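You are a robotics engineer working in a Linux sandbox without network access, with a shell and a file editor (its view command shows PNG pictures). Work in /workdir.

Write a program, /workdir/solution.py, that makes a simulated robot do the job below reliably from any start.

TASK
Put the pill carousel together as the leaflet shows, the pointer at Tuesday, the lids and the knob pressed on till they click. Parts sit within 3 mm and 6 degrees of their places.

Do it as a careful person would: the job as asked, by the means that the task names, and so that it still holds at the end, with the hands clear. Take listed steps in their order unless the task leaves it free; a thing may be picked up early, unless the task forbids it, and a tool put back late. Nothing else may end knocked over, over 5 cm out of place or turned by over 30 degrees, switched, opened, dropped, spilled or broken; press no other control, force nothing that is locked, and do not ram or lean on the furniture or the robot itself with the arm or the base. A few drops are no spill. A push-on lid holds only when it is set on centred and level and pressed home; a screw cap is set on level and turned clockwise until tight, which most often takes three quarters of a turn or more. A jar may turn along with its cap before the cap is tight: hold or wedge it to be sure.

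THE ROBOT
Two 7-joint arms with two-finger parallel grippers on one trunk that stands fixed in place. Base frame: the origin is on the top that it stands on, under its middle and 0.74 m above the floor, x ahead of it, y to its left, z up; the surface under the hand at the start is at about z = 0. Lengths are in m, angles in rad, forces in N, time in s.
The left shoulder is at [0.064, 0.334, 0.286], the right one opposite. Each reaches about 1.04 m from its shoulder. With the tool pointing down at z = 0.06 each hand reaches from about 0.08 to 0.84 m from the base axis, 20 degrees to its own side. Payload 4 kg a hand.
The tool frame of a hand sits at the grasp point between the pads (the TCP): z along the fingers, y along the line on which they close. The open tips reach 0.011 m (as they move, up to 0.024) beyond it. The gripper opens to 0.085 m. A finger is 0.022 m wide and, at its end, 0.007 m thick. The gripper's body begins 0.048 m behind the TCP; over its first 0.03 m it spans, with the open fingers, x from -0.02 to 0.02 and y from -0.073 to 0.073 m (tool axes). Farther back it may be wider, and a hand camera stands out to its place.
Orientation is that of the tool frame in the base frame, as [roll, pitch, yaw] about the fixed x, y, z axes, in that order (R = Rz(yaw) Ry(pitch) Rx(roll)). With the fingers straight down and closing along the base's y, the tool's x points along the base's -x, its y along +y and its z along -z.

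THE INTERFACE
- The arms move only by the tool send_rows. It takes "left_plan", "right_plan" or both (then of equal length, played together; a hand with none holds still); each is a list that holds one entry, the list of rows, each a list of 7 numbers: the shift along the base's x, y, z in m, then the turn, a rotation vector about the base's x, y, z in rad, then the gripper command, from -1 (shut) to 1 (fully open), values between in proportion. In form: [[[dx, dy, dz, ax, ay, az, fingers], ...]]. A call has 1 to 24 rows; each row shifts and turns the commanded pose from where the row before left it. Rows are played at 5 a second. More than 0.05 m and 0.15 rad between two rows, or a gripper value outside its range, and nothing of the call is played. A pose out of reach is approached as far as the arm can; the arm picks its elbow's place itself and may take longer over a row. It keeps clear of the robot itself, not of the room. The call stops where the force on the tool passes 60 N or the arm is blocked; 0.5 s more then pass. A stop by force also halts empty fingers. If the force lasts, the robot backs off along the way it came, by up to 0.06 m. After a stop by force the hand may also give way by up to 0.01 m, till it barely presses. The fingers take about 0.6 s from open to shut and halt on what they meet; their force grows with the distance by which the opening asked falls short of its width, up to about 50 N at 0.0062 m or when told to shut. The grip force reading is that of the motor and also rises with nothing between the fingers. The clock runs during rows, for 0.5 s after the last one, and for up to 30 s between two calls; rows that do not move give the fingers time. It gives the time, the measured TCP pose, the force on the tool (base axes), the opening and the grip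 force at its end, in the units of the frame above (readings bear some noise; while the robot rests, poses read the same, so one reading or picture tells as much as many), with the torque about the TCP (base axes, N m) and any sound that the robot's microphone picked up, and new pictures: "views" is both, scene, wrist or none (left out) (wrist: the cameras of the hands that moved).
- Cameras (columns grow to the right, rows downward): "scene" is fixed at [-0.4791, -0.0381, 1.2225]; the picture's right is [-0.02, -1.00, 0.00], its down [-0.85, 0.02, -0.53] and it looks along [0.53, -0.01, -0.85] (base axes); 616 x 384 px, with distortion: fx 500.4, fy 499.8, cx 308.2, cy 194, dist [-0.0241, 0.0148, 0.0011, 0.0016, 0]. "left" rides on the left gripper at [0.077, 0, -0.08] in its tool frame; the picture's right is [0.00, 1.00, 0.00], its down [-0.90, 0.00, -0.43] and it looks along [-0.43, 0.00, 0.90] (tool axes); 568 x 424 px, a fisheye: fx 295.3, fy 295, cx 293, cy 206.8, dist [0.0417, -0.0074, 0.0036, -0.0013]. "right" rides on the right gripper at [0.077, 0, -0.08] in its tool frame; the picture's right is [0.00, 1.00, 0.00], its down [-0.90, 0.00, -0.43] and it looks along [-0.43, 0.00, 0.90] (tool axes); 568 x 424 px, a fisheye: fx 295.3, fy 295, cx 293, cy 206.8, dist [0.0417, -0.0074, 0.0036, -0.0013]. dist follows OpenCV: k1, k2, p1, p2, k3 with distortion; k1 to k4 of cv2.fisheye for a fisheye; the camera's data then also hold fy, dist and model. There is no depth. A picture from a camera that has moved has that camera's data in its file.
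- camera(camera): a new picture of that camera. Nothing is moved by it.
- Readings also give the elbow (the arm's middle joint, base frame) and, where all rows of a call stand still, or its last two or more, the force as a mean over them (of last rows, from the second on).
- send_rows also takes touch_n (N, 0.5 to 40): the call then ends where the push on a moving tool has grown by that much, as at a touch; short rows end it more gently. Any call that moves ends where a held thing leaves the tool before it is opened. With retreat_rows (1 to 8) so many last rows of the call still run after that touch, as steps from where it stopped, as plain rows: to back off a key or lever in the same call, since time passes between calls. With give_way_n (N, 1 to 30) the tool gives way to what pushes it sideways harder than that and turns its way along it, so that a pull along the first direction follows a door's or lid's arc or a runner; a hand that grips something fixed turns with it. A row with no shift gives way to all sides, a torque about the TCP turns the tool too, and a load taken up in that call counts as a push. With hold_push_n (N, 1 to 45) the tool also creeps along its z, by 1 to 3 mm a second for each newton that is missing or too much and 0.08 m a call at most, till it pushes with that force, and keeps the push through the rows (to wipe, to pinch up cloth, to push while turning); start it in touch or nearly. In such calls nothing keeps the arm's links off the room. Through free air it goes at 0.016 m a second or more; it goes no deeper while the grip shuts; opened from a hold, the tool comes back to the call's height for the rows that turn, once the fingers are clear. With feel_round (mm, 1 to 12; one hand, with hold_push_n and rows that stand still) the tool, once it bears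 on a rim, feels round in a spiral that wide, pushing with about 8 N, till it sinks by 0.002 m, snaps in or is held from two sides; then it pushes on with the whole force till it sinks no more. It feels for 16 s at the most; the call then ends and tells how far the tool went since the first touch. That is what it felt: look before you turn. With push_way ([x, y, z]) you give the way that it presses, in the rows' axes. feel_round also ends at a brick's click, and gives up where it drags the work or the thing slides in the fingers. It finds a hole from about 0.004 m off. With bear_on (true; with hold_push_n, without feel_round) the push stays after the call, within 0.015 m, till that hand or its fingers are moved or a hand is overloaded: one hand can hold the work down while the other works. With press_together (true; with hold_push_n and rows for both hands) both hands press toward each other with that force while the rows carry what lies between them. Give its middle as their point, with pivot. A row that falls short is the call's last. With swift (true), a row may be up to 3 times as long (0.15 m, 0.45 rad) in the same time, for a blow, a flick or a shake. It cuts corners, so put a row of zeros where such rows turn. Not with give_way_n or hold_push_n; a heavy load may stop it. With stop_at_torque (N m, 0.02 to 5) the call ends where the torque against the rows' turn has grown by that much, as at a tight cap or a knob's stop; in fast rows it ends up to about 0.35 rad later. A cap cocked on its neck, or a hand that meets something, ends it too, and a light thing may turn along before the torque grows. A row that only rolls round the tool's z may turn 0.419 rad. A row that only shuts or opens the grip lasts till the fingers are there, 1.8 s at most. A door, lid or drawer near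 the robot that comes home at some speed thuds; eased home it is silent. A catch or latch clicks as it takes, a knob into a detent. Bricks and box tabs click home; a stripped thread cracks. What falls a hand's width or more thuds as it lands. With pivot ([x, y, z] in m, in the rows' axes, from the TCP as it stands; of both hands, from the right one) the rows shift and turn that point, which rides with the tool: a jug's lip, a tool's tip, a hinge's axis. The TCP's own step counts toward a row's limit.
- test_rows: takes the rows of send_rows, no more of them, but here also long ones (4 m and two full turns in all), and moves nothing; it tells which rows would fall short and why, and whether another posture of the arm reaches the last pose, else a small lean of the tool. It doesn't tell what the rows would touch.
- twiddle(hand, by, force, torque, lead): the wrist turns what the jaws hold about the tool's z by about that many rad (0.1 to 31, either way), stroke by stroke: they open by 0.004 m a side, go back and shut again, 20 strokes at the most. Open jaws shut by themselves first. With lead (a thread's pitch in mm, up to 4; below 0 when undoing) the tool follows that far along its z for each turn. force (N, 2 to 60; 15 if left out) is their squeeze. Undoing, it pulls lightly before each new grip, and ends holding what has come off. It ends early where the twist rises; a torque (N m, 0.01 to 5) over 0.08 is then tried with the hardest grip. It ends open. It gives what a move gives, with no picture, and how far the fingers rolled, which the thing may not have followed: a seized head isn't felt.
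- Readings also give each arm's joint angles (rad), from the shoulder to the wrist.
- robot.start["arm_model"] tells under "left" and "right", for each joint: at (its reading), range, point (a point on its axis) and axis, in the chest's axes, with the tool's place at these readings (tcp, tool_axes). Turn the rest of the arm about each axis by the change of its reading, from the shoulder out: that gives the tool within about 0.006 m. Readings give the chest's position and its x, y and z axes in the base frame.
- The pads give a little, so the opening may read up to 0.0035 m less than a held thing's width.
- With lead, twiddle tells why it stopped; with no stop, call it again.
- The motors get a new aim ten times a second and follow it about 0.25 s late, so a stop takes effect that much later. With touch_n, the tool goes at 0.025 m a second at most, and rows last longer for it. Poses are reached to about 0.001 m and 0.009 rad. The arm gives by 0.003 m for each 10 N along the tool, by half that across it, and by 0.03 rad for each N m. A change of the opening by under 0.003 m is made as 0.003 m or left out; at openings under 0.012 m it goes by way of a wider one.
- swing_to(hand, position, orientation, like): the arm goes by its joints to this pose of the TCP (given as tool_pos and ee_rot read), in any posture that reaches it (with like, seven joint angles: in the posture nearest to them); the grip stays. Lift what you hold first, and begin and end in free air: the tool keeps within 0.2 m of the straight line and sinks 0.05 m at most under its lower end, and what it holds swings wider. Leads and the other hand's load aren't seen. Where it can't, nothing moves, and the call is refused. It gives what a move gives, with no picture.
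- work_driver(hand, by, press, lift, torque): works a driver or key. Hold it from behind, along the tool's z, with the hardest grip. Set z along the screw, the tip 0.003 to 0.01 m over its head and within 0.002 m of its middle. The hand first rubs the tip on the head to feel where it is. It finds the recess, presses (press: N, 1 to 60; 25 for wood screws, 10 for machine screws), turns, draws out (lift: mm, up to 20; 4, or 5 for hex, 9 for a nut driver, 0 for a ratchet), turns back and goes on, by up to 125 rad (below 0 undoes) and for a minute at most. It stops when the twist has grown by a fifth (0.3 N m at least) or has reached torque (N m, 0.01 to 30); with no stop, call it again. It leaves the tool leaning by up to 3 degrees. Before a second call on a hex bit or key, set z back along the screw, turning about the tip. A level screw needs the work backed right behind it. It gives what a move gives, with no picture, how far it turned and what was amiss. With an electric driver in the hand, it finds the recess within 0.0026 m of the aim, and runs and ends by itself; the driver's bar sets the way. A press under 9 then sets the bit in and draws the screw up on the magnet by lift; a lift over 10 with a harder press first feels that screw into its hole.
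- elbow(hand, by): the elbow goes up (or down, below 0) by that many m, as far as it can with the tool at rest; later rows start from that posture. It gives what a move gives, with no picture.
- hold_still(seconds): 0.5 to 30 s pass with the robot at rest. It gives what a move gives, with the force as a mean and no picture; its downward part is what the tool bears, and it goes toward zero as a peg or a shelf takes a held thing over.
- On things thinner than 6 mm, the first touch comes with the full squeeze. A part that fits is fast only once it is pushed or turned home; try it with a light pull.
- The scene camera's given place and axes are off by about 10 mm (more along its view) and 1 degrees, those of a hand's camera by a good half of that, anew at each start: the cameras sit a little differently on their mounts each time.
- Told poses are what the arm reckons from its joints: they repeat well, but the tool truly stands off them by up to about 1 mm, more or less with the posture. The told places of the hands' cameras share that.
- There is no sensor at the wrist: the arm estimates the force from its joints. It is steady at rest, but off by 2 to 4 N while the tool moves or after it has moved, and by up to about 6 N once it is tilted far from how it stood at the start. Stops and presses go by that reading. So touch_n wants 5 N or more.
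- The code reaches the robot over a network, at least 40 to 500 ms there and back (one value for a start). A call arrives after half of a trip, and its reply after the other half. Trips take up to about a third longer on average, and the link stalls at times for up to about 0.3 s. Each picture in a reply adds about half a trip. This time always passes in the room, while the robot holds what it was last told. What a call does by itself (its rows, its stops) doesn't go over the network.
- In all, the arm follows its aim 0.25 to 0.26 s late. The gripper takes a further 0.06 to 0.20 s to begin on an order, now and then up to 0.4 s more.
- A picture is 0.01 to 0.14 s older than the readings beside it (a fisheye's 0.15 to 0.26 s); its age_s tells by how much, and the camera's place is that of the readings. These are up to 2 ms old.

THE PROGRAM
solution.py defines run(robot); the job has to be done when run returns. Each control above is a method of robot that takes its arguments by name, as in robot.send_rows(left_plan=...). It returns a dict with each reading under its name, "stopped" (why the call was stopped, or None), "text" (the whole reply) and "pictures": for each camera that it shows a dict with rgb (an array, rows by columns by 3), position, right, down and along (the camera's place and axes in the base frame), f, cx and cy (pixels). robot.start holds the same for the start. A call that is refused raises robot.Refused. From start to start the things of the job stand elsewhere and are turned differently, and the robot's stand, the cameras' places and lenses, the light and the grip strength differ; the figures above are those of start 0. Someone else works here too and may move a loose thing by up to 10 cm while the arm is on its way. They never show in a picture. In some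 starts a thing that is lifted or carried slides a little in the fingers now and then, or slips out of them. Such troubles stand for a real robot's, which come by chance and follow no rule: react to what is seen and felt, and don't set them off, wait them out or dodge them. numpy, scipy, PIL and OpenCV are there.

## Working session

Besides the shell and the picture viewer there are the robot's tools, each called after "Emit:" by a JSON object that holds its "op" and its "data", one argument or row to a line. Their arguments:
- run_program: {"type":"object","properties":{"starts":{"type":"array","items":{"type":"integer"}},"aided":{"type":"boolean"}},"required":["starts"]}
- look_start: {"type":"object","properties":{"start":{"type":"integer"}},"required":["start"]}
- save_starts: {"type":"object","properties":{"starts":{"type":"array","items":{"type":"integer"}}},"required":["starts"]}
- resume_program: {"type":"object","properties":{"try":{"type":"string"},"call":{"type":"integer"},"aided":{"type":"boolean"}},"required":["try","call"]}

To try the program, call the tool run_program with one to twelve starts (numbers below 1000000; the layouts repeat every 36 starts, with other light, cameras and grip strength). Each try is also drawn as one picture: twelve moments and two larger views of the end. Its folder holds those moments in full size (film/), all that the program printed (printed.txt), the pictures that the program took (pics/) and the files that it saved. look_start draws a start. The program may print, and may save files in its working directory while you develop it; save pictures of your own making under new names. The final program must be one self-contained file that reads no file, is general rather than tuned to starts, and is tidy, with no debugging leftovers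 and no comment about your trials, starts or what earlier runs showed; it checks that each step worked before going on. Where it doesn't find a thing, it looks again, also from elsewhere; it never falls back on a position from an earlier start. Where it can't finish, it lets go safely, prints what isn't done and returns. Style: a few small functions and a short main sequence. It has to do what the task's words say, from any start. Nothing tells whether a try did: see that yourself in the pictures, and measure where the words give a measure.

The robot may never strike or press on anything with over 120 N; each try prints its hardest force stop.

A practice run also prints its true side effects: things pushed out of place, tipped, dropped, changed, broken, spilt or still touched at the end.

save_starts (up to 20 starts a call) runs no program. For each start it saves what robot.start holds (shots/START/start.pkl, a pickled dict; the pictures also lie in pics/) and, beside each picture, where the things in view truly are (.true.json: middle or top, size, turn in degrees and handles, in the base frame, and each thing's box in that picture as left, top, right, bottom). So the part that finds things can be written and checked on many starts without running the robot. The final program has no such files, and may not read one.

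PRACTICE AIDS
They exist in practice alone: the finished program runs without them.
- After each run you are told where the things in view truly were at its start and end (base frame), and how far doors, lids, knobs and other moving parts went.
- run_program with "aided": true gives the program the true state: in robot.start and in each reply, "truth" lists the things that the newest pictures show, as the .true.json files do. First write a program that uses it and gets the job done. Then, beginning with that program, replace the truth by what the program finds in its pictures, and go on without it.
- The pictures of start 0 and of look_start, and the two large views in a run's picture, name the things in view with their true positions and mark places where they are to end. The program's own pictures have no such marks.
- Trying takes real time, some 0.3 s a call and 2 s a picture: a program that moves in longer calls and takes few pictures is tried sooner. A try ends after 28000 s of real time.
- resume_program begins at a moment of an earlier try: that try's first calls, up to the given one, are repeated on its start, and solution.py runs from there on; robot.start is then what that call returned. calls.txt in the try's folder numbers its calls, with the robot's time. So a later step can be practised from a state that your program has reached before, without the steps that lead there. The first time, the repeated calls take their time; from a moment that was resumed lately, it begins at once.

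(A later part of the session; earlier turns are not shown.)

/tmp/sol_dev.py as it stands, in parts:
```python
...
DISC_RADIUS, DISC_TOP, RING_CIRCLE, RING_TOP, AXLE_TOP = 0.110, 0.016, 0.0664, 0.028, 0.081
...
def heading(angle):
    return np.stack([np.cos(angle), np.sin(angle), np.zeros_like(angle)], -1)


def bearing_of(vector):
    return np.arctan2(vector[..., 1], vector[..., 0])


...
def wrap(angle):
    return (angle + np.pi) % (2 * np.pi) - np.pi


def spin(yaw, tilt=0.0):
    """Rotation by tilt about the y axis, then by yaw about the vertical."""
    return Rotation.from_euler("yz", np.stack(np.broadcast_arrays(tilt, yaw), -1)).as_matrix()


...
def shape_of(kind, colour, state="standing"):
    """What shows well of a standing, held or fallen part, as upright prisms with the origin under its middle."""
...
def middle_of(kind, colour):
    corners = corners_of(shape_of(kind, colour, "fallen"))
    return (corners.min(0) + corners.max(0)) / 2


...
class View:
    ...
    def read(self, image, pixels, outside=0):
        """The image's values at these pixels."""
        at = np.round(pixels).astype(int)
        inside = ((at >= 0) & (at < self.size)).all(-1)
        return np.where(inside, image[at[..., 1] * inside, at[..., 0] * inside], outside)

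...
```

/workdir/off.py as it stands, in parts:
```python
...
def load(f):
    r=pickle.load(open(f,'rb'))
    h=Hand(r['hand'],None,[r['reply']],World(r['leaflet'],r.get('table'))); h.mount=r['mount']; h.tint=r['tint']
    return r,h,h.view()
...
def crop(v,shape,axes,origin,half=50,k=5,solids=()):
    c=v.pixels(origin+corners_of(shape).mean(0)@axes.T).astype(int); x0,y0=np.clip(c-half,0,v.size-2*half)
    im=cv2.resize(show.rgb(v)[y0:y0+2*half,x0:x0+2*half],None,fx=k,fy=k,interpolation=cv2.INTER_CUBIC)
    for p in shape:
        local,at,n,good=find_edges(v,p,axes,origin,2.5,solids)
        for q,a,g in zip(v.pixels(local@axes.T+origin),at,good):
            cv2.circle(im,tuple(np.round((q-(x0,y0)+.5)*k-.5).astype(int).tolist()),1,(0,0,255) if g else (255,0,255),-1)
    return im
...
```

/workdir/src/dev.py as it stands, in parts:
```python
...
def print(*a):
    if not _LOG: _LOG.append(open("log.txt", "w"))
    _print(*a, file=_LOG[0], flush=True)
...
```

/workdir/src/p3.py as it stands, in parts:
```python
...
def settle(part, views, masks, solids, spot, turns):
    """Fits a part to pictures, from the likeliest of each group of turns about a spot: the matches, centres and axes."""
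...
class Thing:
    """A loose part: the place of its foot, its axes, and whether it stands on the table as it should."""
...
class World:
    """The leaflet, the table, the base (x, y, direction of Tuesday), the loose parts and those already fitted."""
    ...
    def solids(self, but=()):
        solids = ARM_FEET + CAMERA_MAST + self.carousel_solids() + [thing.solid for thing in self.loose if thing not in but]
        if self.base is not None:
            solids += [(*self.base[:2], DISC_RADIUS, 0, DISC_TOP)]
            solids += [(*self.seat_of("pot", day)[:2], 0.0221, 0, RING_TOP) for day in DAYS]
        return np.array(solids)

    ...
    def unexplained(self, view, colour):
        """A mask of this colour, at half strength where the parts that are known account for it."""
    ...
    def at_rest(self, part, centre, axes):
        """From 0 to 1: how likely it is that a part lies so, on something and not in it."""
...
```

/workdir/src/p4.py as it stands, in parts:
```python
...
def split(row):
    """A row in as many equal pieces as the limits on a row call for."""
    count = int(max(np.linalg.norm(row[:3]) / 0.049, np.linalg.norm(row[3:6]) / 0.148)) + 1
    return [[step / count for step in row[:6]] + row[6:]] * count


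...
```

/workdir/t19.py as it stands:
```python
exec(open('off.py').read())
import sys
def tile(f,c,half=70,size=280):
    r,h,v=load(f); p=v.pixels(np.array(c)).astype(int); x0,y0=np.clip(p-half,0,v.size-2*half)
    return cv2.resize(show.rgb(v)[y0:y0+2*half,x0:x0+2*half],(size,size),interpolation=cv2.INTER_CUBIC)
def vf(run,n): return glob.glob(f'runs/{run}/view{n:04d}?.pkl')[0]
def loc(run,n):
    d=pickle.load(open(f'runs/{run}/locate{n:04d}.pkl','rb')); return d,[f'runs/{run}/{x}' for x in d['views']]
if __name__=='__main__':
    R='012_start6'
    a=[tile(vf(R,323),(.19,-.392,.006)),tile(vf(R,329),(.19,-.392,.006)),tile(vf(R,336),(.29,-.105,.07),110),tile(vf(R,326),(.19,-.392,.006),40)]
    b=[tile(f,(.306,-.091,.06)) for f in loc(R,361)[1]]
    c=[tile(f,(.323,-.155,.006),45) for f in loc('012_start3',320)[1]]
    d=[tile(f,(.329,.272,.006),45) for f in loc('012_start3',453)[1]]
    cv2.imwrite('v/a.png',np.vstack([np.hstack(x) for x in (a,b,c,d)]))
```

```bash
cd /workdir && for s in 35 34 21; do echo "== $s"; grep -v "] test" runs/023_start$s/log.txt | awk '/===== knob/{f=1} f' | cut -c1-230 | grep -v "] go \|] base \|mark" | head -40; done; ls runs/023_start35 | tail -30
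```

```text
== 35
[619 902s] ===== knob white
[626 912s] measure [0.4638 0.4307 0.    ] [ 0.      0.0002 -0.    ] 0.75 None
[629 917s] width 0.0316 0.0276 20.1 [ 0.44   -0.3049  0.4086]
[634 925s] load [-0.165   0.     31.7011] [ 0.1797 -0.0152  0.    ] 0.0 0.6667 None
[636 929s] DROP ('knob', 'white') [ 0.2913  0.0339  0.128  -0.524  -0.003 ] 0.0007
[636 929s] off [-0.0689 -0.6967  0.5   ]
white knob: the left hand did not get there: the held thing left the tool
[652 958s] fallen [(0.23, 104), (0.23, 102), (0.19, 153), (0.15, 103)] None
[652 958s] located 0.2333 [ 0.2343 -0.041   0.0182] [-0.716   0.6559 -0.2389]
[653 968s] elbow 0.0626 0.0293 0.5606
[700 1033s] elbow 0.0648 0.0318 0.5982
[705 1043s] elbow -0.0683 -0.0425 0.5119
[718 1061s] elbow 0.193 0.0421 0.6991
[726 1073s] elbow 0.1001 0.0642 0.6295
[734 1083s] elbow -0.2005 -0.0801 0.4349
white knob: it is nowhere to be seen
[743 1095s] elbow -0.0646 -0.0645 0.4088
[751 1107s] elbow -0.0754 -0.047 0.533
[763 1128s] fallen [(0.1, 94), (0.06, 116), (0.06, 14), (0.02, 166)] None
[763 1128s] located 0.0992 [ 0.2754 -0.0329  0.065 ] [ 0.9363 -0.3427 -0.0771]
[764 1139s] elbow 0.1637 0.0414 0.3447
[802 1194s] elbow 0.0767 0.0529 0.4509
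[811 1206s] elbow -0.087 -0.0706 0.5109
[815 1210s] elbow -0.0616 -0.0353 0.5028
[830 1232s] elbow -0.1346 -0.074 0.2989
[832 1237s] near wall right 0.127
[833 1240s] elbow -0.1885 -0.0214 0.302
[836 1245s] elbow -0.096 -0.0268 0.311
[838 1254s] swing [ 2.766 -0.429  2.82   1.388 -0.024  1.215  0.883] [ 0.321 -0.079  0.023  1.763  0.003  1.457  0.906] [ 0.0309 -0.3449  0.705 ]
[852 1277s] elbow 0.1721 0.0756 0.6376
white knob: it is nowhere to be seen
[866 1294s] elbow -0.0641 -0.0641 0.3908
[883 1320s] elbow 0.1424 0.0217 0.6119
[897 1341s] fallen [(0.18, 81), (0.17, 159), (0.16, 167), (0.15, 129)] None
[897 1341s] located 0.1751 [0.2556 0.036  0.0415] [-0.8881  0.4344  0.15  ]
[942 1419s] elbow -0.0775 -0.0527 0.514
[969 1464s] elbow 0.198 0.0911 0.7291
[978 1479s] elbow 0.1193 0.0159 0.6348
white knob: it is nowhere to be seen
Stopped: the white knob could not be fitted. Not fitted: white knob.
== 34
[781 1116s] ===== knob white
[790 1128s] measure [0.2758 0.3945 0.    ] [-0. -0.  0.] 1.0 None
[793 1133s] width 0.0317 0.0276 16.3 [ 0.0458 -0.1463  0.4915]
[798 1140s] DROP ('knob', 'white') [ 0.2761  0.1273  0.1262 -0.2618 -0.302 ] 0.0308
[798 1140s] off [-0.2385  0.5072 -0.4085]
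white knob: the left hand did not get there: the held thing left the tool
[813 1159s] fallen [(0.17, 37), (0.14, 86), (0.14, 86), (0.14, 129)] None
[813 1159s] located 0.1694 [0.3669 0.1838 0.0268] [0.4247 0.4203 0.8018]
[814 1170s] elbow -0.0986 -0.0396 0.578
[835 1198s] elbow -0.0639 -0.0287 0.6117
[844 1213s] elbow 0.0632 0.0634 0.7994
[849 1224s] elbow 0.1314 0.0516 0.802
[862 1248s] elbow -0.0814 -0.0598 0.556
[867 1258s] elbow 0.1939 0.0626 0.6714
white knob: it is nowhere to be seen
[892 1286s] elbow 0.0782 0.0547 0.2773
[899 1297s] elbow 0.1304 0.0408 0.5658
[918 1323s] fallen [(0.17, 91), (0.16, 87), (0.15, 120), (0.15, 85)] None
[918 1323s] located 0.1725 [0.3666 0.1475 0.0641] [ 0.5679  0.8227 -0.0237]
[931 1349s] elbow -0.0718 -0.0593 0.5393
[935 1361s] off [-30.529  -16.7     -0.4728]
[936 1362s] elbow -0.2769 -0.2776 0.8501
[941 1370s] elbow -0.1785 -0.0618 0.6436
[950 1388s] elbow 0.1063 0.0811 0.8096
[965 1411s] elbow 0.0778 0.0081 0.1582
[980 1424s] elbow -0.0658 -0.0655 0.148
[982 1427s] elbow -0.0723 -0.0238 0.1939
[999 1458s] elbow 0.1144 0.0857 0.8007
[1023 1489s] near wall right 0.1407
[1024 1490s] elbow -0.1107 -0.0867 0.1657
[1026 1492s] elbow -0.0667 -0.0681 0.1648
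white knob: it is nowhere to be seen
[1040 1508s] elbow -0.1371 -0.0606 0.3693
[1059 1535s] elbow 0.0674 0.0346 0.5422
[1064 1542s] elbow 0.1752 0.0611 0.3962
[1068 1546s] fallen [(0.11, 171), (0.1, 164), (0.09, 98), (0.09, 130)] None
[1068 1546s] located 0.11 [0.2801 0.1159 0.0557] [-0. -0. -1.]
[1072 1558s] elbow 0.0683 0.0683 0.7361
[1090 1585s] elbow -0.0883 -0.0633 0.5687
[1097 1594s] elbow -0.1666 -0.0322 0.6106
== 21
[680 986s] ===== knob white
[688 1000s] measure [0.4159 0.1875 0.    ] [ 0.0004  0.0003 -0.    ] 0.6667 None
[691 1004s] width 0.0317 0.0276 21.0 [-0.1199  0.1536  0.5086]
[695 1010s] DROP ('knob', 'white') [ 0.2774  0.0445  0.1264 -0.78   -0.011 ] 0.0348
[695 1010s] off [-0.0648 -0.2652 -0.8912]
white knob: the left hand did not get there: the held thing left the tool
[709 1025s] fallen [(0.18, 32), (0.17, 41), (0.17, 14), (0.16, 91)] None
[709 1025s] located 0.1779 [ 0.2836 -0.0651  0.0225] [-0.2768 -0.446   0.8511]
[741 1077s] elbow -0.069 -0.0426 0.5515
[745 1082s] elbow -0.082 -0.0545 0.5161
[749 1089s] fallen [(0.21, 83), (0.19, 98), (0.19, 71), (0.18, 75)] None
[749 1089s] located 0.2108 [0.2919 0.1144 0.0259] [-0.057   0.9906  0.124 ]
[762 1116s] elbow -0.0646 -0.0315 0.5071
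[780 1148s] elbow 0.1517 0.0768 0.7782
[787 1157s] elbow 0.0657 0.0375 0.3777
[798 1173s] elbow 0.1344 0.0505 0.6505
[806 1182s] elbow -0.1835 -0.0968 0.424
white knob: it is nowhere to be seen
[815 1193s] elbow -0.0729 -0.0729 0.3981
[837 1222s] fallen [(0.18, 8), (0.18, 7), (0.16, 37), (0.14, 55)] None
[837 1222s] located 0.1815 [ 0.2867 -0.0656  0.0176] [ 0. -0.  1.]
[838 1233s] elbow 0.1378 0.0448 0.5662
[887 1300s] fallen [(0.19, 81), (0.19, 85), (0.19, 91), (0.17, 83)] None
[887 1300s] located 0.1944 [0.2363 0.0918 0.0186] [-0.6559 -0.7379  0.1589]
[888 1309s] elbow -0.0744 -0.0513 0.5222
[909 1343s] elbow 0.0707 0.0337 0.6238
[934 1377s] elbow 0.0737 0.0205 0.7465
[941 1385s] elbow -0.2017 -0.0773 0.4292
white knob: it is nowhere to be seen
[958 1408s] elbow 0.0777 0.0576 0.5031
[964 1415s] fallen [(0.17, 69), (0.16, 66), (0.15, 117), (0.15, 55)] None
[964 1415s] located 0.1718 [0.2999 0.0502 0.0399] [ 0.503  -0.7889  0.353 ]
[1004 1481s] elbow 0.1863 0.0377 0.4151
[1006 1492s] swing [-0.656 -0.3   -2.847  1.583  0.168  1.3    1.417] [ 0.194 -0.077 -0.093  1.763 -0.005  1.454  1.356] [ 0.0289 -0.342   0.7049]
[1016 1506s] elbow 0.1969 0.0639 0.3621
[1018 1514s] swing [-0.234 -0.265 -2.499  1.672  0.072  1.367  1.112] [ 0.234 -0.079 -0.054  1.765 -0.007  1.452  0.949] [ 0.029 -0.343  0.705]
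[1025 1525s] elbow -0.0864 -0.0629 0.5443
[1030 1533s] elbow 0.1249 0.0368 0.7691
[1048 1558s] elbow 0.1356 0.0603 0.6843
[1056 1568s] elbow -0.08 -0.0404 0.4067
view0835r.pkl
view0844l.pkl
view0847l.pkl
view0851l.pkl
view0858r.pkl
view0861r.pkl
view0865r.pkl
view0873r.pkl
view0882l.pkl
view0886l.pkl
view0897r.pkl
view0900r.pkl
view0903r.pkl
view0906r.pkl
view0909r.pkl
view0913r.pkl
view0917r.pkl
view0927l.pkl
view0931l.pkl
view0936r.pkl
view0941r.pkl
view0952l.pkl
view0956l.pkl
view0962r.pkl
view0968l.pkl
view0972l.pkl
view0977l.pkl
view0984r.pkl
view0987r.pkl
view0990r.pkl
```

```bash
cd /workdir && cat off.py | head -40; cat > t68.py <<'E'
import pickle,sys,glob,numpy as np,cv2
rows=[]
for run in ('023_start35','023_start34','023_start21'):
    f=sorted(glob.glob(f'runs/{run}/locate*.pkl'))
    f=[x for x in f if pickle.load(open(x,'rb'))['part'][0]=='knob'][0]
    d=pickle.load(open(f,'rb'))
    ims=[]
    for v in d['views']:
        r=pickle.load(open(f'runs/{run}/{v}','rb'))
        im=r['reply']['pictures'][r['hand']]['rgb']
        ims.append(im[20:380,90:480])
    rows.append(np.hstack(ims))
cv2.imwrite('v/knobs.png',np.vstack(rows)[...,::-1])
E
python3 t68.py
```

```text
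import subprocess; subprocess.run('cat src/p[1-9].py src/dev.py > /tmp/sol_dev.py',shell=True)
exec(open('/tmp/sol_dev.py').read())
Hand.view=_view; print=_print; log=lambda *a: None
import glob, show
_W=World
def World(leaflet=None,table=None):
    w=_W(); w.leaflet=leaflet; w.table=table if table is not None or leaflet is None else leaflet-0.17*heading(leaflet[2]); return w
def load(f):
    r=pickle.load(open(f,'rb'))
    h=Hand(r['hand'],None,[r['reply']],World(r['leaflet'],r.get('table'))); h.mount=r['mount']; h.tint=r['tint']
    return r,h,h.view()
def truth_of(run):
    T={}
    for f in sorted(glob.glob(run+'/view*.pkl')):
        for t in pickle.load(open(f,'rb'))['reply'].get('truth',[]): T.setdefault(t['name'].replace('pill ',''),t)
    return T
def calib(fs,base):
    vs=[load(f)[2] for f in fs]; shape=base_shape()
    return fit(lambda x: [(copy.copy(v).remount(x[:6]), shape, spin(x[8]), x[6:] * (1, 1, 0)) for v in vs],
               [0]*6+list(base), np.array([0.005] * 3 + [0.008] * 3 + [0.01, 0.01, 0.1]), [(*base[:2],.005,0,.081)], (24, 12, 6, 3, 2.5))
def crop(v,shape,axes,origin,half=50,k=5,solids=()):
    c=v.pixels(origin+corners_of(shape).mean(0)@axes.T).astype(int); x0,y0=np.clip(c-half,0,v.size-2*half)
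    im=cv2.resize(show.rgb(v)[y0:y0+2*half,x0:x0+2*half],None,fx=k,fy=k,interpolation=cv2.INTER_CUBIC)
    for p in shape:
        local,at,n,good=find_edges(v,p,axes,origin,2.5,solids)
        for q,a,g in zip(v.pixels(local@axes.T+origin),at,good):
            cv2.circle(im,tuple(np.round((q-(x0,y0)+.5)*k-.5).astype(int).tolist()),1,(0,0,255) if g else (255,0,255),-1)
    return im
def truth(r,kind,colour):
    return ([t for t in r['reply'].get('truth',[]) if t['name'].replace('pill ','')==f"{colour} {kind}"]+[None])[0]
def held(pattern,kind):
    for f in sorted(glob.glob(pattern+'/view*.pkl')):
        r=pickle.load(open(f,'rb'))
        if r['load'] and r['load']['kind']==kind and r['reply'][r['hand']+'_tool_pos'][2]<.17: yield f
```

View /workdir/v/knobs.png

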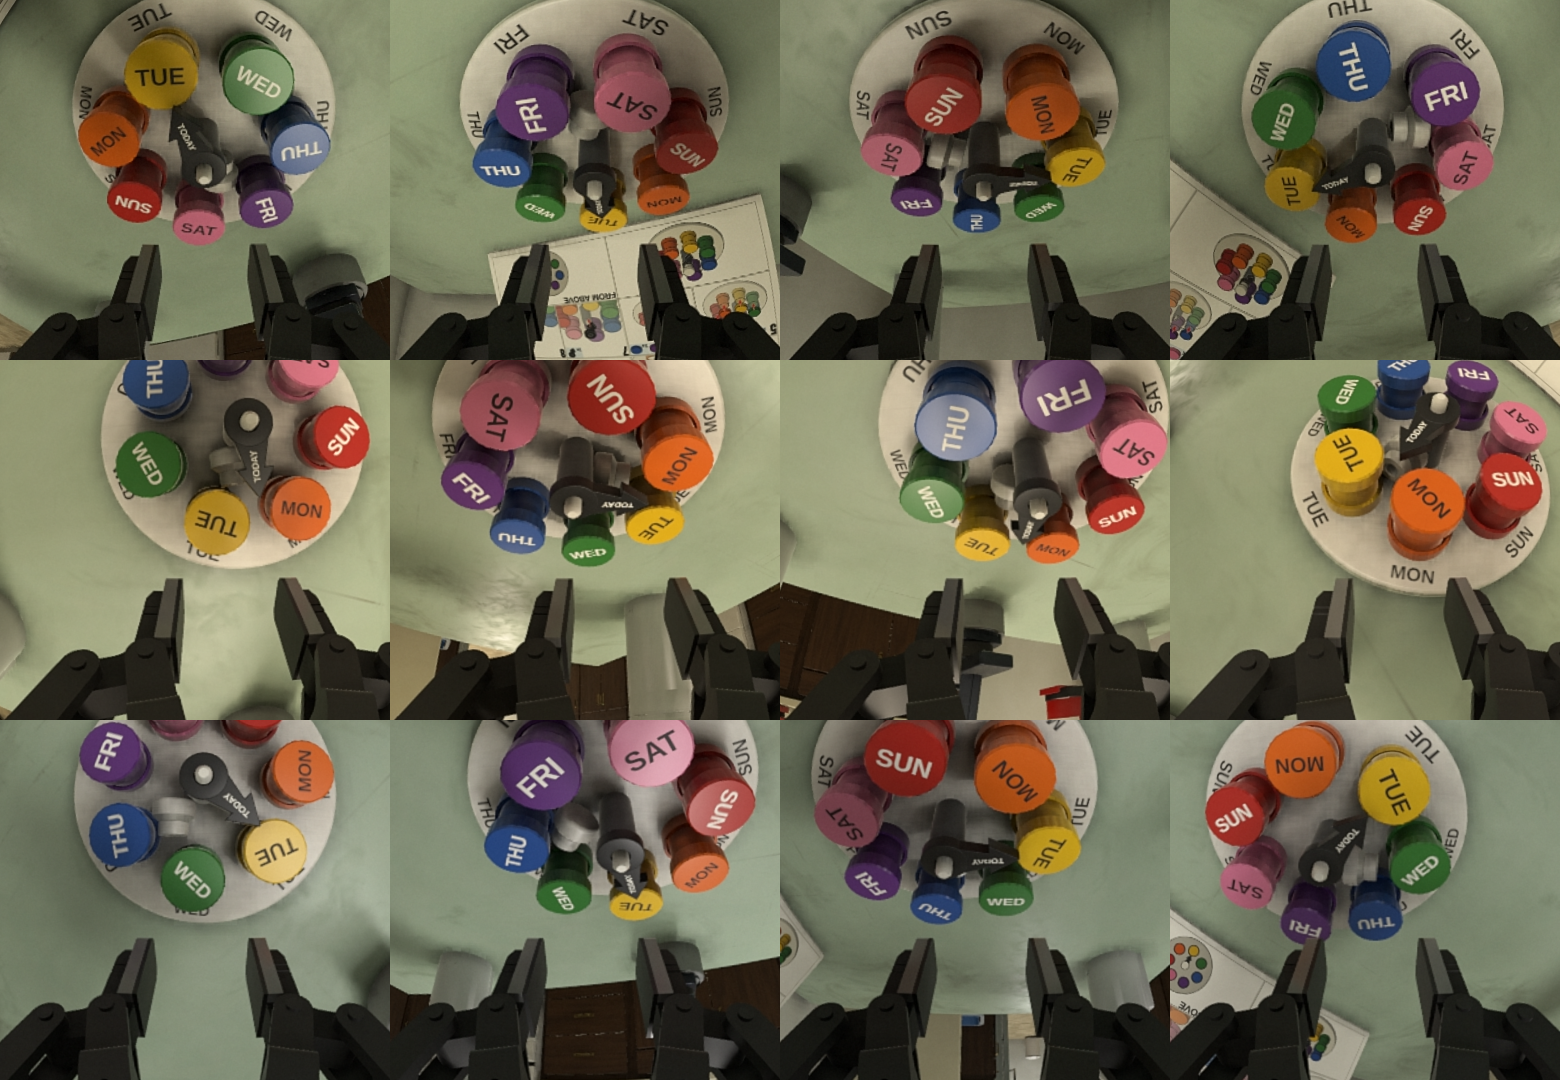

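```bash
cd /workdir; ls runs | sed 's/_.*//' | uniq -c | tr '\n' ' '; echo; for r in 009 010 012 013 014 015 016 017 018 019 020; do for d in runs/${r}_*; do f=$d/log.txt; [ -f $f ] || f=$d/printed.txt; n=$(grep -c DROP $f); [ "$n" = 0 ] && { echo -n "$d: "; grep -v "] test\|!!" $f | grep -i "left the tool\|slipped" | cut -c1-60 | tr '\n' '|'; echo; }; done; done
```

```text
      1 002       1 004       1 005       2 006       8 007       1 008       2 009       6 010       5 011       4 012       4 013       1 014       1 015       8 016       8 017       8 018       1 019       1 020       6 021       1 022       4 023 
runs/009_start5: 
runs/009_start7: 
runs/010_start0: grey column: the right hand did not get there: stopped in ro|
runs/010_start1: 
runs/010_start11: 
runs/010_start14: 
runs/010_start2: 
runs/010_start3: black pointer: the right hand did not get there: stopped in |
runs/012_start0: 
runs/012_start3: orange lid: the left hand did not get there: stopped in row |orange lid: the left hand did not get there: stopped in row |
runs/012_start4: 
runs/012_start6: pink lid: it slipped from the fingers|
runs/014_start0: 
runs/015_start0: orange pot: the left hand did not get there: stopped in row |
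runs/016_start10: 
runs/016_start12: 
runs/016_start13: green lid: it has slipped in the fingers|
runs/016_start15: 
runs/016_start16: 
runs/016_start17: grey column: the left hand did not get there: stopped in row|
runs/016_start18: 
runs/016_start19: 
runs/017_start20: orange pot: the left hand did not get there: stopped in row |pink lid: it has slipped in the fingers|
runs/017_start21: 
runs/017_start22: 
runs/017_start23: purple pot: the left hand did not get there: stopped in row |green lid: the right hand did not get there: stopped in row |
runs/017_start24: 
runs/017_start25: grey column: it has slipped in the fingers|black pointer: the right hand did not get there: stopped in |
runs/017_start26: green pot: the right hand did not get there: stopped in row |red pot: it has slipped in the fingers|orange lid: the left hand did not get there: stopped in row |
runs/017_start27: 
runs/018_start21: 
runs/018_start24: red lid: it has slipped in the fingers|
runs/018_start28: 
runs/018_start29: yellow pot: the right hand did not get there: stopped in row|purple pot: the left hand did not get there: stopped in row |purple lid: the right hand did not get there: stopped in row|purple lid: the right hand did not get there: stopped in row|black pointer: the right hand did not get there: stopped in |
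runs/018_start30: 
runs/018_start31: purple pot: it has slipped in the fingers|blue pot: the right hand did not get there: stopped in row 3|
runs/018_start32: 
runs/018_start33: orange pot: the left hand did not get there: stopped in row |purple pot: the left hand did not get there: stopped in row |
runs/019_start25: 
runs/020_start25: 
```

```bash
cd /workdir && cat t27.py; cat t67.py; cat t65.py
```

```text
# re-run note_fallen on saved locate calls
exec(open('t19.py').read().split("if __name__")[0])
import sys
LOG=[]; log=lambda *a: LOG.append(a)
def world_of(d):
    w=World(d['leaflet']); w.base=d['base']; w.fitted=d['fitted']
    for p,a,part,votes in d['loose']: t=Thing(p,a,part); t.votes[part]=votes; w.loose.append(t)
    return w
if __name__=='__main__':
  for f in sorted(sum((glob.glob(f'runs/{a}.pkl') for a in sys.argv[1:]),[])):
    d,fs=loc(f.split('/')[1],int(f[-8:-4])); rs=[load(x) for x in fs]; w=world_of(d); LOG.clear()
    m,th=w.find_fallen(d['part'],[x[2] for x in rs],d['spot']); ok=m>.3; t=([q for q in (truth(x[0],*d['part']) for x in rs) if q]+[None])[0]
    L=[l for l in LOG if l[0]=='fallen'][-1]; M=[l for l in LOG if l[0]=='located']
    print(f[5:-4].replace('_start','/').replace('locate',''),*d['part'],L[1][:3],*(['err',(1000*(M[0][2]-t['centre'])).round(0) if t else M[0][2].round(3),'tilt %.0f'%np.degrees(np.arccos(th.axes[2,2])),'z %.3f'%th.place[2]] if ok else ['NONE']),t and t['tilt'],[round(float(l[3]),1) for l in LOG if l[0]=='mark'])
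exec(open('t27.py').read().split("if __name__")[0].replace("open('t19.py').read().split(\"if __name__\")[0]","open('t19.py').read().split('if __na'+'me__')[0]")) if False else None
exec(open('t19.py').read().split("if __name__")[0])
LOG=[]; log=lambda *a: LOG.append(a)
def world_of(d):
    w=World(d['leaflet']); w.base=d['base']; w.fitted=d['fitted']
    for p,a,part,votes in d['loose']: t=Thing(p,a,part); t.votes[part]=votes; w.loose.append(t)
    return w
rows=[]
for run,n in (('021_start4',587),('021_start4',685),('021_start35',1049),('021_start0',815),('021_start35',1018)):
    d,fs=loc(run,n); rs=[load(x) for x in fs]; w=world_of(d)
    m,th=w.find_fallen(d['part'],[x[2] for x in rs],d['spot']); print(run,n,m,th.axes[:,2])
    ims=[crop(x[2],shape_of(*d['part'],'fallen'),th.axes,th.place,half=40,k=4) for x in rs]; rows.append(np.hstack(ims+[ims[0]*0]*(4-len(ims))))
cv2.imwrite('v/t67.png',np.vstack(rows))
exec(open('off.py').read())
T=pickle.load(open('tables.pkl','rb'))
class Fake:
    Refused=KeyError
    def test_rows(s,**k): return {'text':'every row'}
def job_at(f):
    r=pickle.load(open(f,'rb')); s=int(f.split('start')[1].split('/')[0])
    job=Job.__new__(Job); job.robot=Fake(); job.replies=[r['reply']]; job.world=w=World(r['leaflet'],r.get('table',T[s%36])); w.base=r['base']; w.fitted=r['fitted']
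    w.loose=[Thing(p,a,q) for p,a,q,_ in r['loose']]
    job.hands=[Hand(n,job.robot,job.replies,w) for n in SHOULDERS]; job.hands[0].other,job.hands[1].other=job.hands[::-1]
    for h in job.hands: h.opening=float(h.reading('width'))
    job.failures=0; job.dice=np.random.default_rng(0); return job
if __name__=='__main__':
    job=job_at('runs/021_start4/view0639l.pkl'); h=job.hands[0]
    print(h.pose(),h.polar(h.pose()),h.gap(h.pose()[None]))
    spot=h.unpolar(np.array([.7,.3,.31,.31,0]))
    for ht in (0.16,.23,.34):
        p,_=h.route(spot,ht,0); g=h.gap(p); print(ht,g.min(),g.argmin(),h.polar(p[g.argmin()]),h.apart(p,h.other.pose()).min())
    job=job_at('runs/021_start0/view0315l.pkl'); L,R=job.hands
    goal=np.array([0.1964,0.2881,0.1091,5.236,-0.3]); others=np.vstack([goal,shifted(goal,.1*UP),backed(goal,-.07)])
    spots=L.unpolar(np.array([(b,d,.31,t,0) for b,d in PARKING for t in (1.6,2.4,0)]))
    print(np.c_[L.polar(spots)[:,[0,1,3]],L.gap(spots),L.apart(spots,others)].round(3))
```

```bash
cd /workdir && cat > t69.py <<'E'
# knob in the well: fits from spots round the well
exec(open('t19.py').read().split("if __name__")[0])
import sys,time
def world_of(d):
    w=World(d['leaflet'],d.get('table')); w.base=d['base']; w.fitted=d['fitted']
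    for p,a,part,votes in d['loose']: t=Thing(p,a,part); t.votes[part]=votes; w.loose.append(t)
    return w
if __name__=='__main__':
  rows=[]
  for run,n in (('023_start35',652),('023_start34',813),('023_start21',709),('023_start21',964),('023_start34',1068)):
    d,fs=loc(run,n); rs=[load(x) for x in fs]; w=world_of(d); views=[x[2] for x in rs]; part=d['part']
    masks=[w.unexplained(v,part[1]) for v in views]; solids=[s for s in w.solids() if s[4]>RING_TOP]
    found=[]; t0=time.time()
    for a in np.arange(14)*np.pi/7:
        spot=np.array([*w.base[:2],0.032])+0.03*heading(w.base[2]+a)
        turns=[[spin(w.base[2]+a+y,np.pi/2)] for y in np.arange(8)*np.pi/4]+[[np.eye(3)],[spin(0,np.pi)]]
        found+=settle(part,views,masks,solids,spot,turns)
    found=sorted(((m*w.at_rest(part,c,ax),m,c,ax) for m,c,ax in found),key=lambda f:-f[0])
    print(run,n,round(time.time()-t0))
    for f in found[:5]:
        o=f[2]-(*w.base[:2],0); print('  %.2f %.2f'%f[:2],'r %.3f ang %.0f z %.3f'%(np.hypot(*o[:2]),np.degrees(wrap(bearing_of(o)-w.base[2])),o[2]),f[3][:,2].round(2))
    _,_,c,ax=found[0]
    ims=[crop(v,shape_of(*part,'fallen'),ax,c-ax@middle_of(*part),half=45,k=4,solids=solids) for v in views]; rows.append(np.hstack(ims+[ims[0]*0]*(4-len(ims))))
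  cv2.imwrite('v/t69.png',np.vstack(rows[:4]))
E
python3 t69.py
```

```text
023_start35 652 22
  0.23 0.23 r 0.031 ang -178 z 0.034 [-0.9   0.44 -0.01]
  0.19 0.19 r 0.032 ang -178 z 0.037 [-0.82  0.58 -0.04]
  0.19 0.21 r 0.031 ang 179 z 0.031 [-0.04 -0.32  0.95]
  0.18 0.18 r 0.025 ang -74 z 0.027 [-0.97 -0.24  0.07]
  0.18 0.20 r 0.028 ang 175 z 0.039 [ 0.96 -0.21 -0.19]
023_start34 813 22
  0.16 0.16 r 0.028 ang 114 z 0.020 [ 1.   -0.06 -0.03]
  0.15 0.15 r 0.028 ang 138 z 0.022 [ 0.99 -0.04  0.13]
  0.14 0.14 r 0.028 ang 114 z 0.020 [0.9  0.42 0.07]
  0.14 0.15 r 0.029 ang 137 z 0.019 [-0.81 -0.51  0.29]
  0.14 0.15 r 0.030 ang 134 z 0.022 [-0.48  0.74  0.47]
023_start21 709 21
  0.24 0.24 r 0.032 ang -89 z 0.033 [ 0.65 -0.76 -0.02]
  0.24 0.24 r 0.033 ang -89 z 0.032 [ 0.68 -0.73 -0.03]
  0.22 0.22 r 0.032 ang -88 z 0.033 [ 0.64 -0.77 -0.04]
  0.22 0.22 r 0.032 ang -89 z 0.033 [ 0.65 -0.76 -0.  ]
  0.16 0.18 r 0.030 ang 118 z 0.025 [-0.73  0.53  0.44]
023_start21 964 21
  0.22 0.22 r 0.031 ang -90 z 0.035 [ 0.7  -0.71  0.1 ]
  0.19 0.19 r 0.028 ang -84 z 0.033 [-0.62  0.77 -0.14]
  0.19 0.19 r 0.028 ang -83 z 0.039 [-0.73  0.67 -0.15]
  0.18 0.20 r 0.032 ang -94 z 0.028 [-0.14  0.08  0.99]
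  0.18 0.20 r 0.028 ang -89 z 0.029 [-0.15 -0.09 -0.98]
023_start34 1068 24
  0.13 0.15 r 0.030 ang -97 z 0.020 [0.06 0.88 0.48]
  0.13 0.13 r 0.026 ang 8 z 0.031 [ 0.92  0.39 -0.02]
  0.12 0.14 r 0.040 ang -128 z 0.021 [ 0.11  0.67 -0.73]
  0.12 0.12 r 0.024 ang 6 z 0.042 [ 0.38 -0.92  0.04]
  0.11 0.12 r 0.030 ang -96 z 0.019 [0.72 0.44 0.53]
```

View /workdir/v/t69.png

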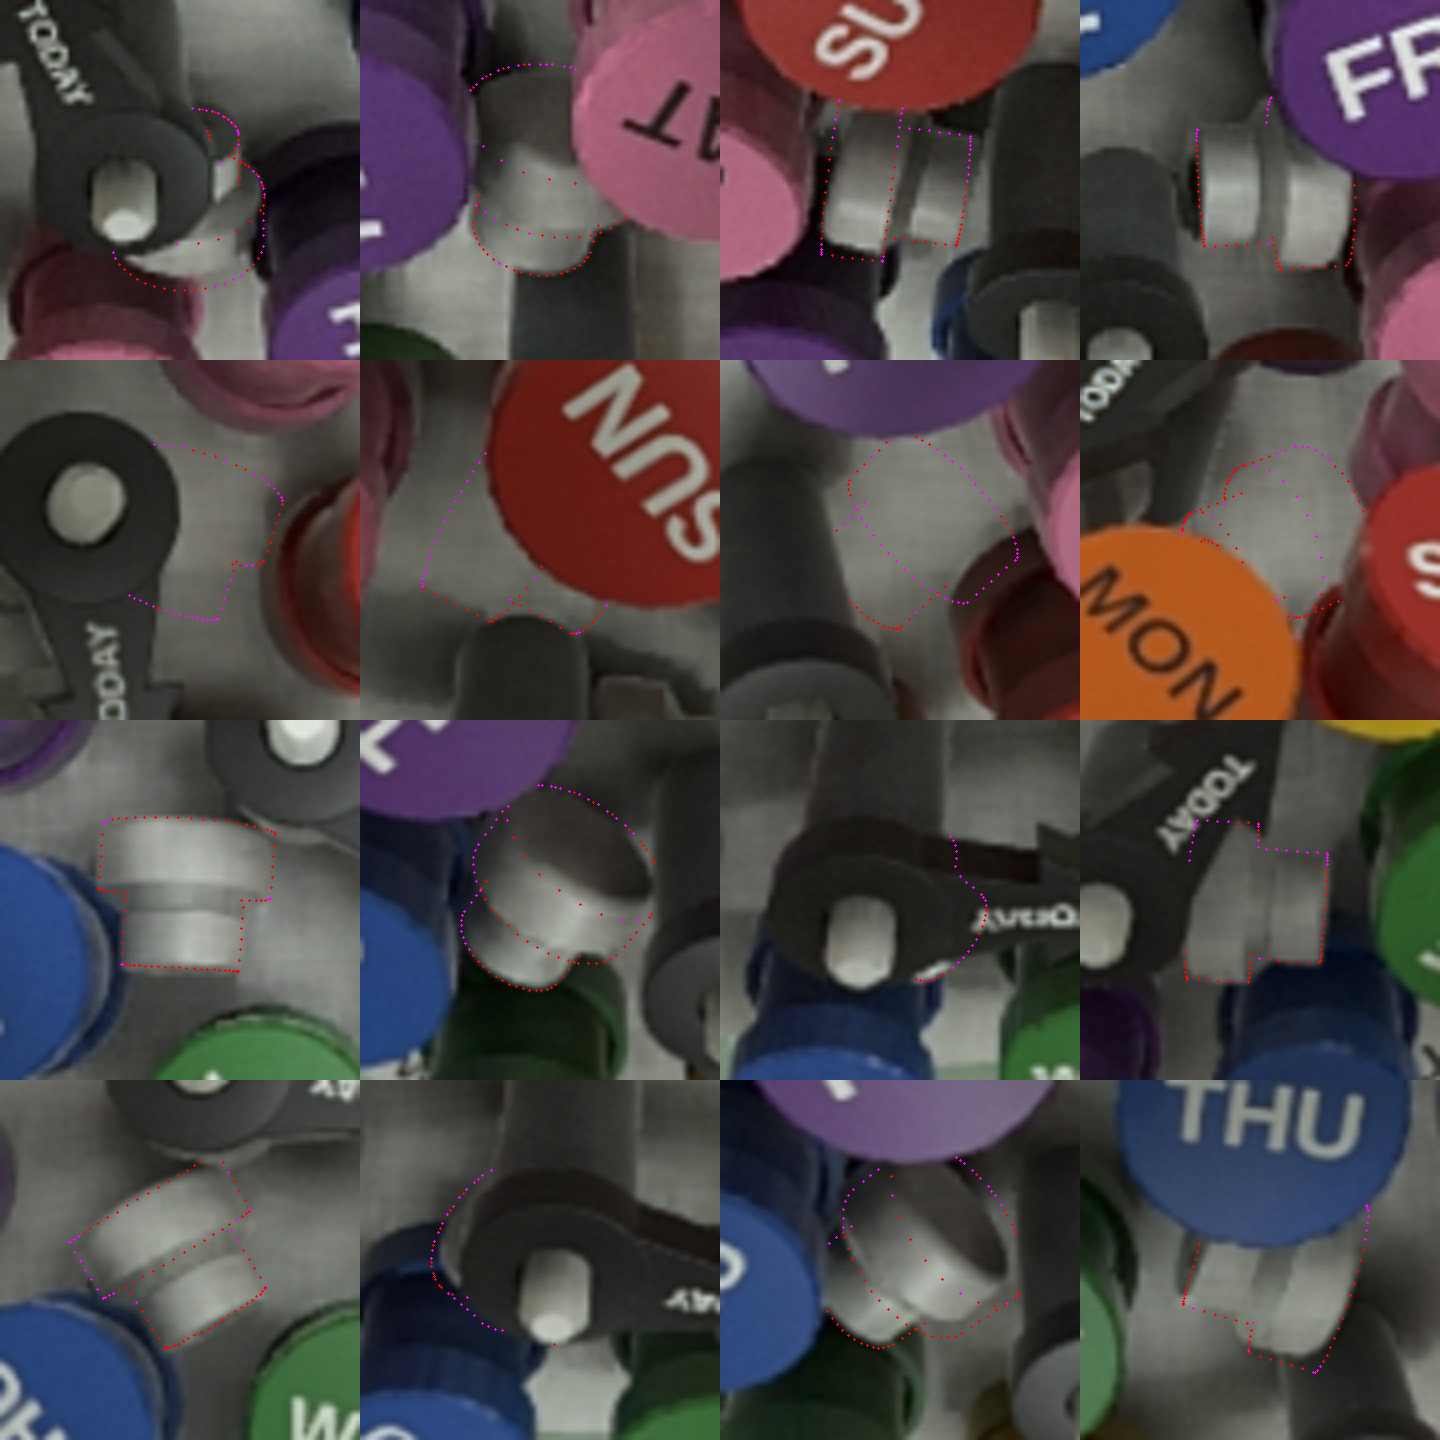

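```bash
cd /workdir && cat > t70.py <<'E'
exec(open('t69.py').read().split("if __name__=='__main__':\n  rows")[0])
L=[]
for f in sorted(glob.glob('runs/*/locate*.pkl')):
    d=pickle.load(open(f,'rb'))
    if d['part'][0]=='knob':
        print(f[5:-4],'dist to base %.3f'%np.linalg.norm(d['spot'][:2]-d['base'][:2]),len(d['views']),len(d['fitted']))
E
python3 t70.py; grep -h -A1 "fallen" runs/021_*/log.txt | grep -A1 "None$" | grep located | tail -20 | cut -c1-120
```

```text
013_start6/locate0966 dist to base 0.339 4 16
013_start6/locate0986 dist to base 0.396 4 16
013_start6/locate1024 dist to base 0.243 4 16
013_start6/locate1043 dist to base 0.103 4 16
013_start6/locate1071 dist to base 0.346 4 16
021_start0/locate0698 dist to base 0.285 4 16
021_start0/locate0790 dist to base 0.034 4 16
021_start0/locate0815 dist to base 0.170 4 16
021_start0/locate0850 dist to base 0.344 4 16
021_start3/locate0615 dist to base 0.394 4 16
021_start3/locate0629 dist to base 0.319 4 16
021_start3/locate0659 dist to base 0.300 4 16
021_start3/locate0674 dist to base 0.319 4 16
021_start3/locate0691 dist to base 0.317 4 16
021_start3/locate0723 dist to base 0.309 4 16
021_start34/locate0996 dist to base 0.005 4 16
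021_start35/locate0986 dist to base 0.263 4 16
021_start35/locate1018 dist to base 0.394 4 16
021_start35/locate1049 dist to base 0.291 4 16
021_start35/locate1064 dist to base 0.308 4 16
021_start35/locate1098 dist to base 0.297 4 16
021_start4/locate0573 dist to base 0.070 4 16
021_start4/locate0587 dist to base 0.151 4 16
021_start4/locate0603 dist to base 0.169 4 16
021_start4/locate0625 dist to base 0.165 4 16
021_start4/locate0640 dist to base 0.440 2 16
021_start4/locate0649 dist to base 0.151 2 16
021_start4/locate0685 dist to base 0.200 4 16
021_start4/locate0706 dist to base 0.204 4 16
021_start4/locate0746 dist to base 0.247 4 16
021_start6/locate0543 dist to base 0.320 4 16
021_start6/locate0556 dist to base 0.373 4 16
021_start6/locate0586 dist to base 0.299 4 16
021_start6/locate0602 dist to base 0.317 4 16
021_start6/locate0619 dist to base 0.315 4 16
021_start6/locate0650 dist to base 0.299 4 16
021_start6/locate0666 dist to base 0.301 4 16
023_start21/locate0709 dist to base 0.033 4 16
023_start21/locate0749 dist to base 0.236 4 16
023_start21/locate0837 dist to base 0.035 4 16
023_start21/locate0887 dist to base 0.234 4 16
023_start21/locate0964 dist to base 0.033 4 16
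023_start34/locate0813 dist to base 0.033 4 16
023_start34/locate0918 dist to base 0.033 4 16
023_start34/locate1068 dist to base 0.031 4 16
023_start34/locate1105 dist to base 0.163 4 16
023_start34/locate1118 dist to base 0.169 4 16
023_start34/locate1132 dist to base 0.127 4 16
023_start35/locate0652 dist to base 0.001 4 16
023_start35/locate0763 dist to base 0.001 4 16
023_start35/locate0897 dist to base 0.000 4 16
[986 1541s] located 0.1894 [0.3204 0.1388 0.0376] [ 0.0818  0.9722 -0.2193]
[1018 1609s] located 0.6128 [0.5748 0.3074 0.0125] [-0. -0. -1.]
[1049 1674s] located 0.5371 [ 0.3985 -0.2528  0.0165] [ 0.5173 -0.8524 -0.0758]
[1098 1776s] located 0.603 [0.4204 0.3019 0.012 ] [ 0. -0.  1.]
[573 1031s] located 0.5008 [0.2508 0.2777 0.0181] [-0.3242  0.9399 -0.1076]
[587 1069s] located 0.4045 [0.251  0.2775 0.0179] [-0.2467  0.9658 -0.0795]
[603 1105s] located 0.444 [0.2508 0.2776 0.0182] [-0.2579  0.9644 -0.058 ]
[625 1152s] located 0.4206 [0.2513 0.2775 0.0179] [-0.2471  0.9656 -0.0808]
[640 1201s] located 0.1941 [-0.0943  0.3474  0.0206] [-0.9737  0.1778 -0.1423]
[649 1236s] located 0.563 [0.2511 0.2771 0.0183] [-0.2915  0.9539 -0.0719]
[685 1311s] located 0.4223 [0.1755 0.2458 0.0133] [ 0.2208 -0.3277  0.9186]
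[706 1363s] located 0.5603 [0.1774 0.2435 0.0132] [0. 0. 1.]
[746 1445s] located 0.5829 [0.1201 0.1196 0.0125] [ 0. -0.  1.]
[543 825s] located 0.6251 [0.3329 0.3092 0.0131] [-0.  0. -1.]
[556 854s] located 0.6336 [0.3331 0.3085 0.0126] [-0. -0. -1.]
[586 911s] located 0.4049 [ 0.441  -0.3061  0.0173] [ 0.4791 -0.8755 -0.0631]
[602 940s] located 0.4711 [ 0.4409 -0.3057  0.0168] [ 0.3968 -0.9113 -0.11  ]
[619 973s] located 0.5022 [ 0.4407 -0.3065  0.0167] [ 0.4333 -0.8986 -0.0687]
[650 1037s] located 0.4561 [0.3907 0.2116 0.0126] [0. 0. 1.]
[666 1068s] located 0.6027 [0.3902 0.2119 0.0118] [ 0. -0.  1.]
```

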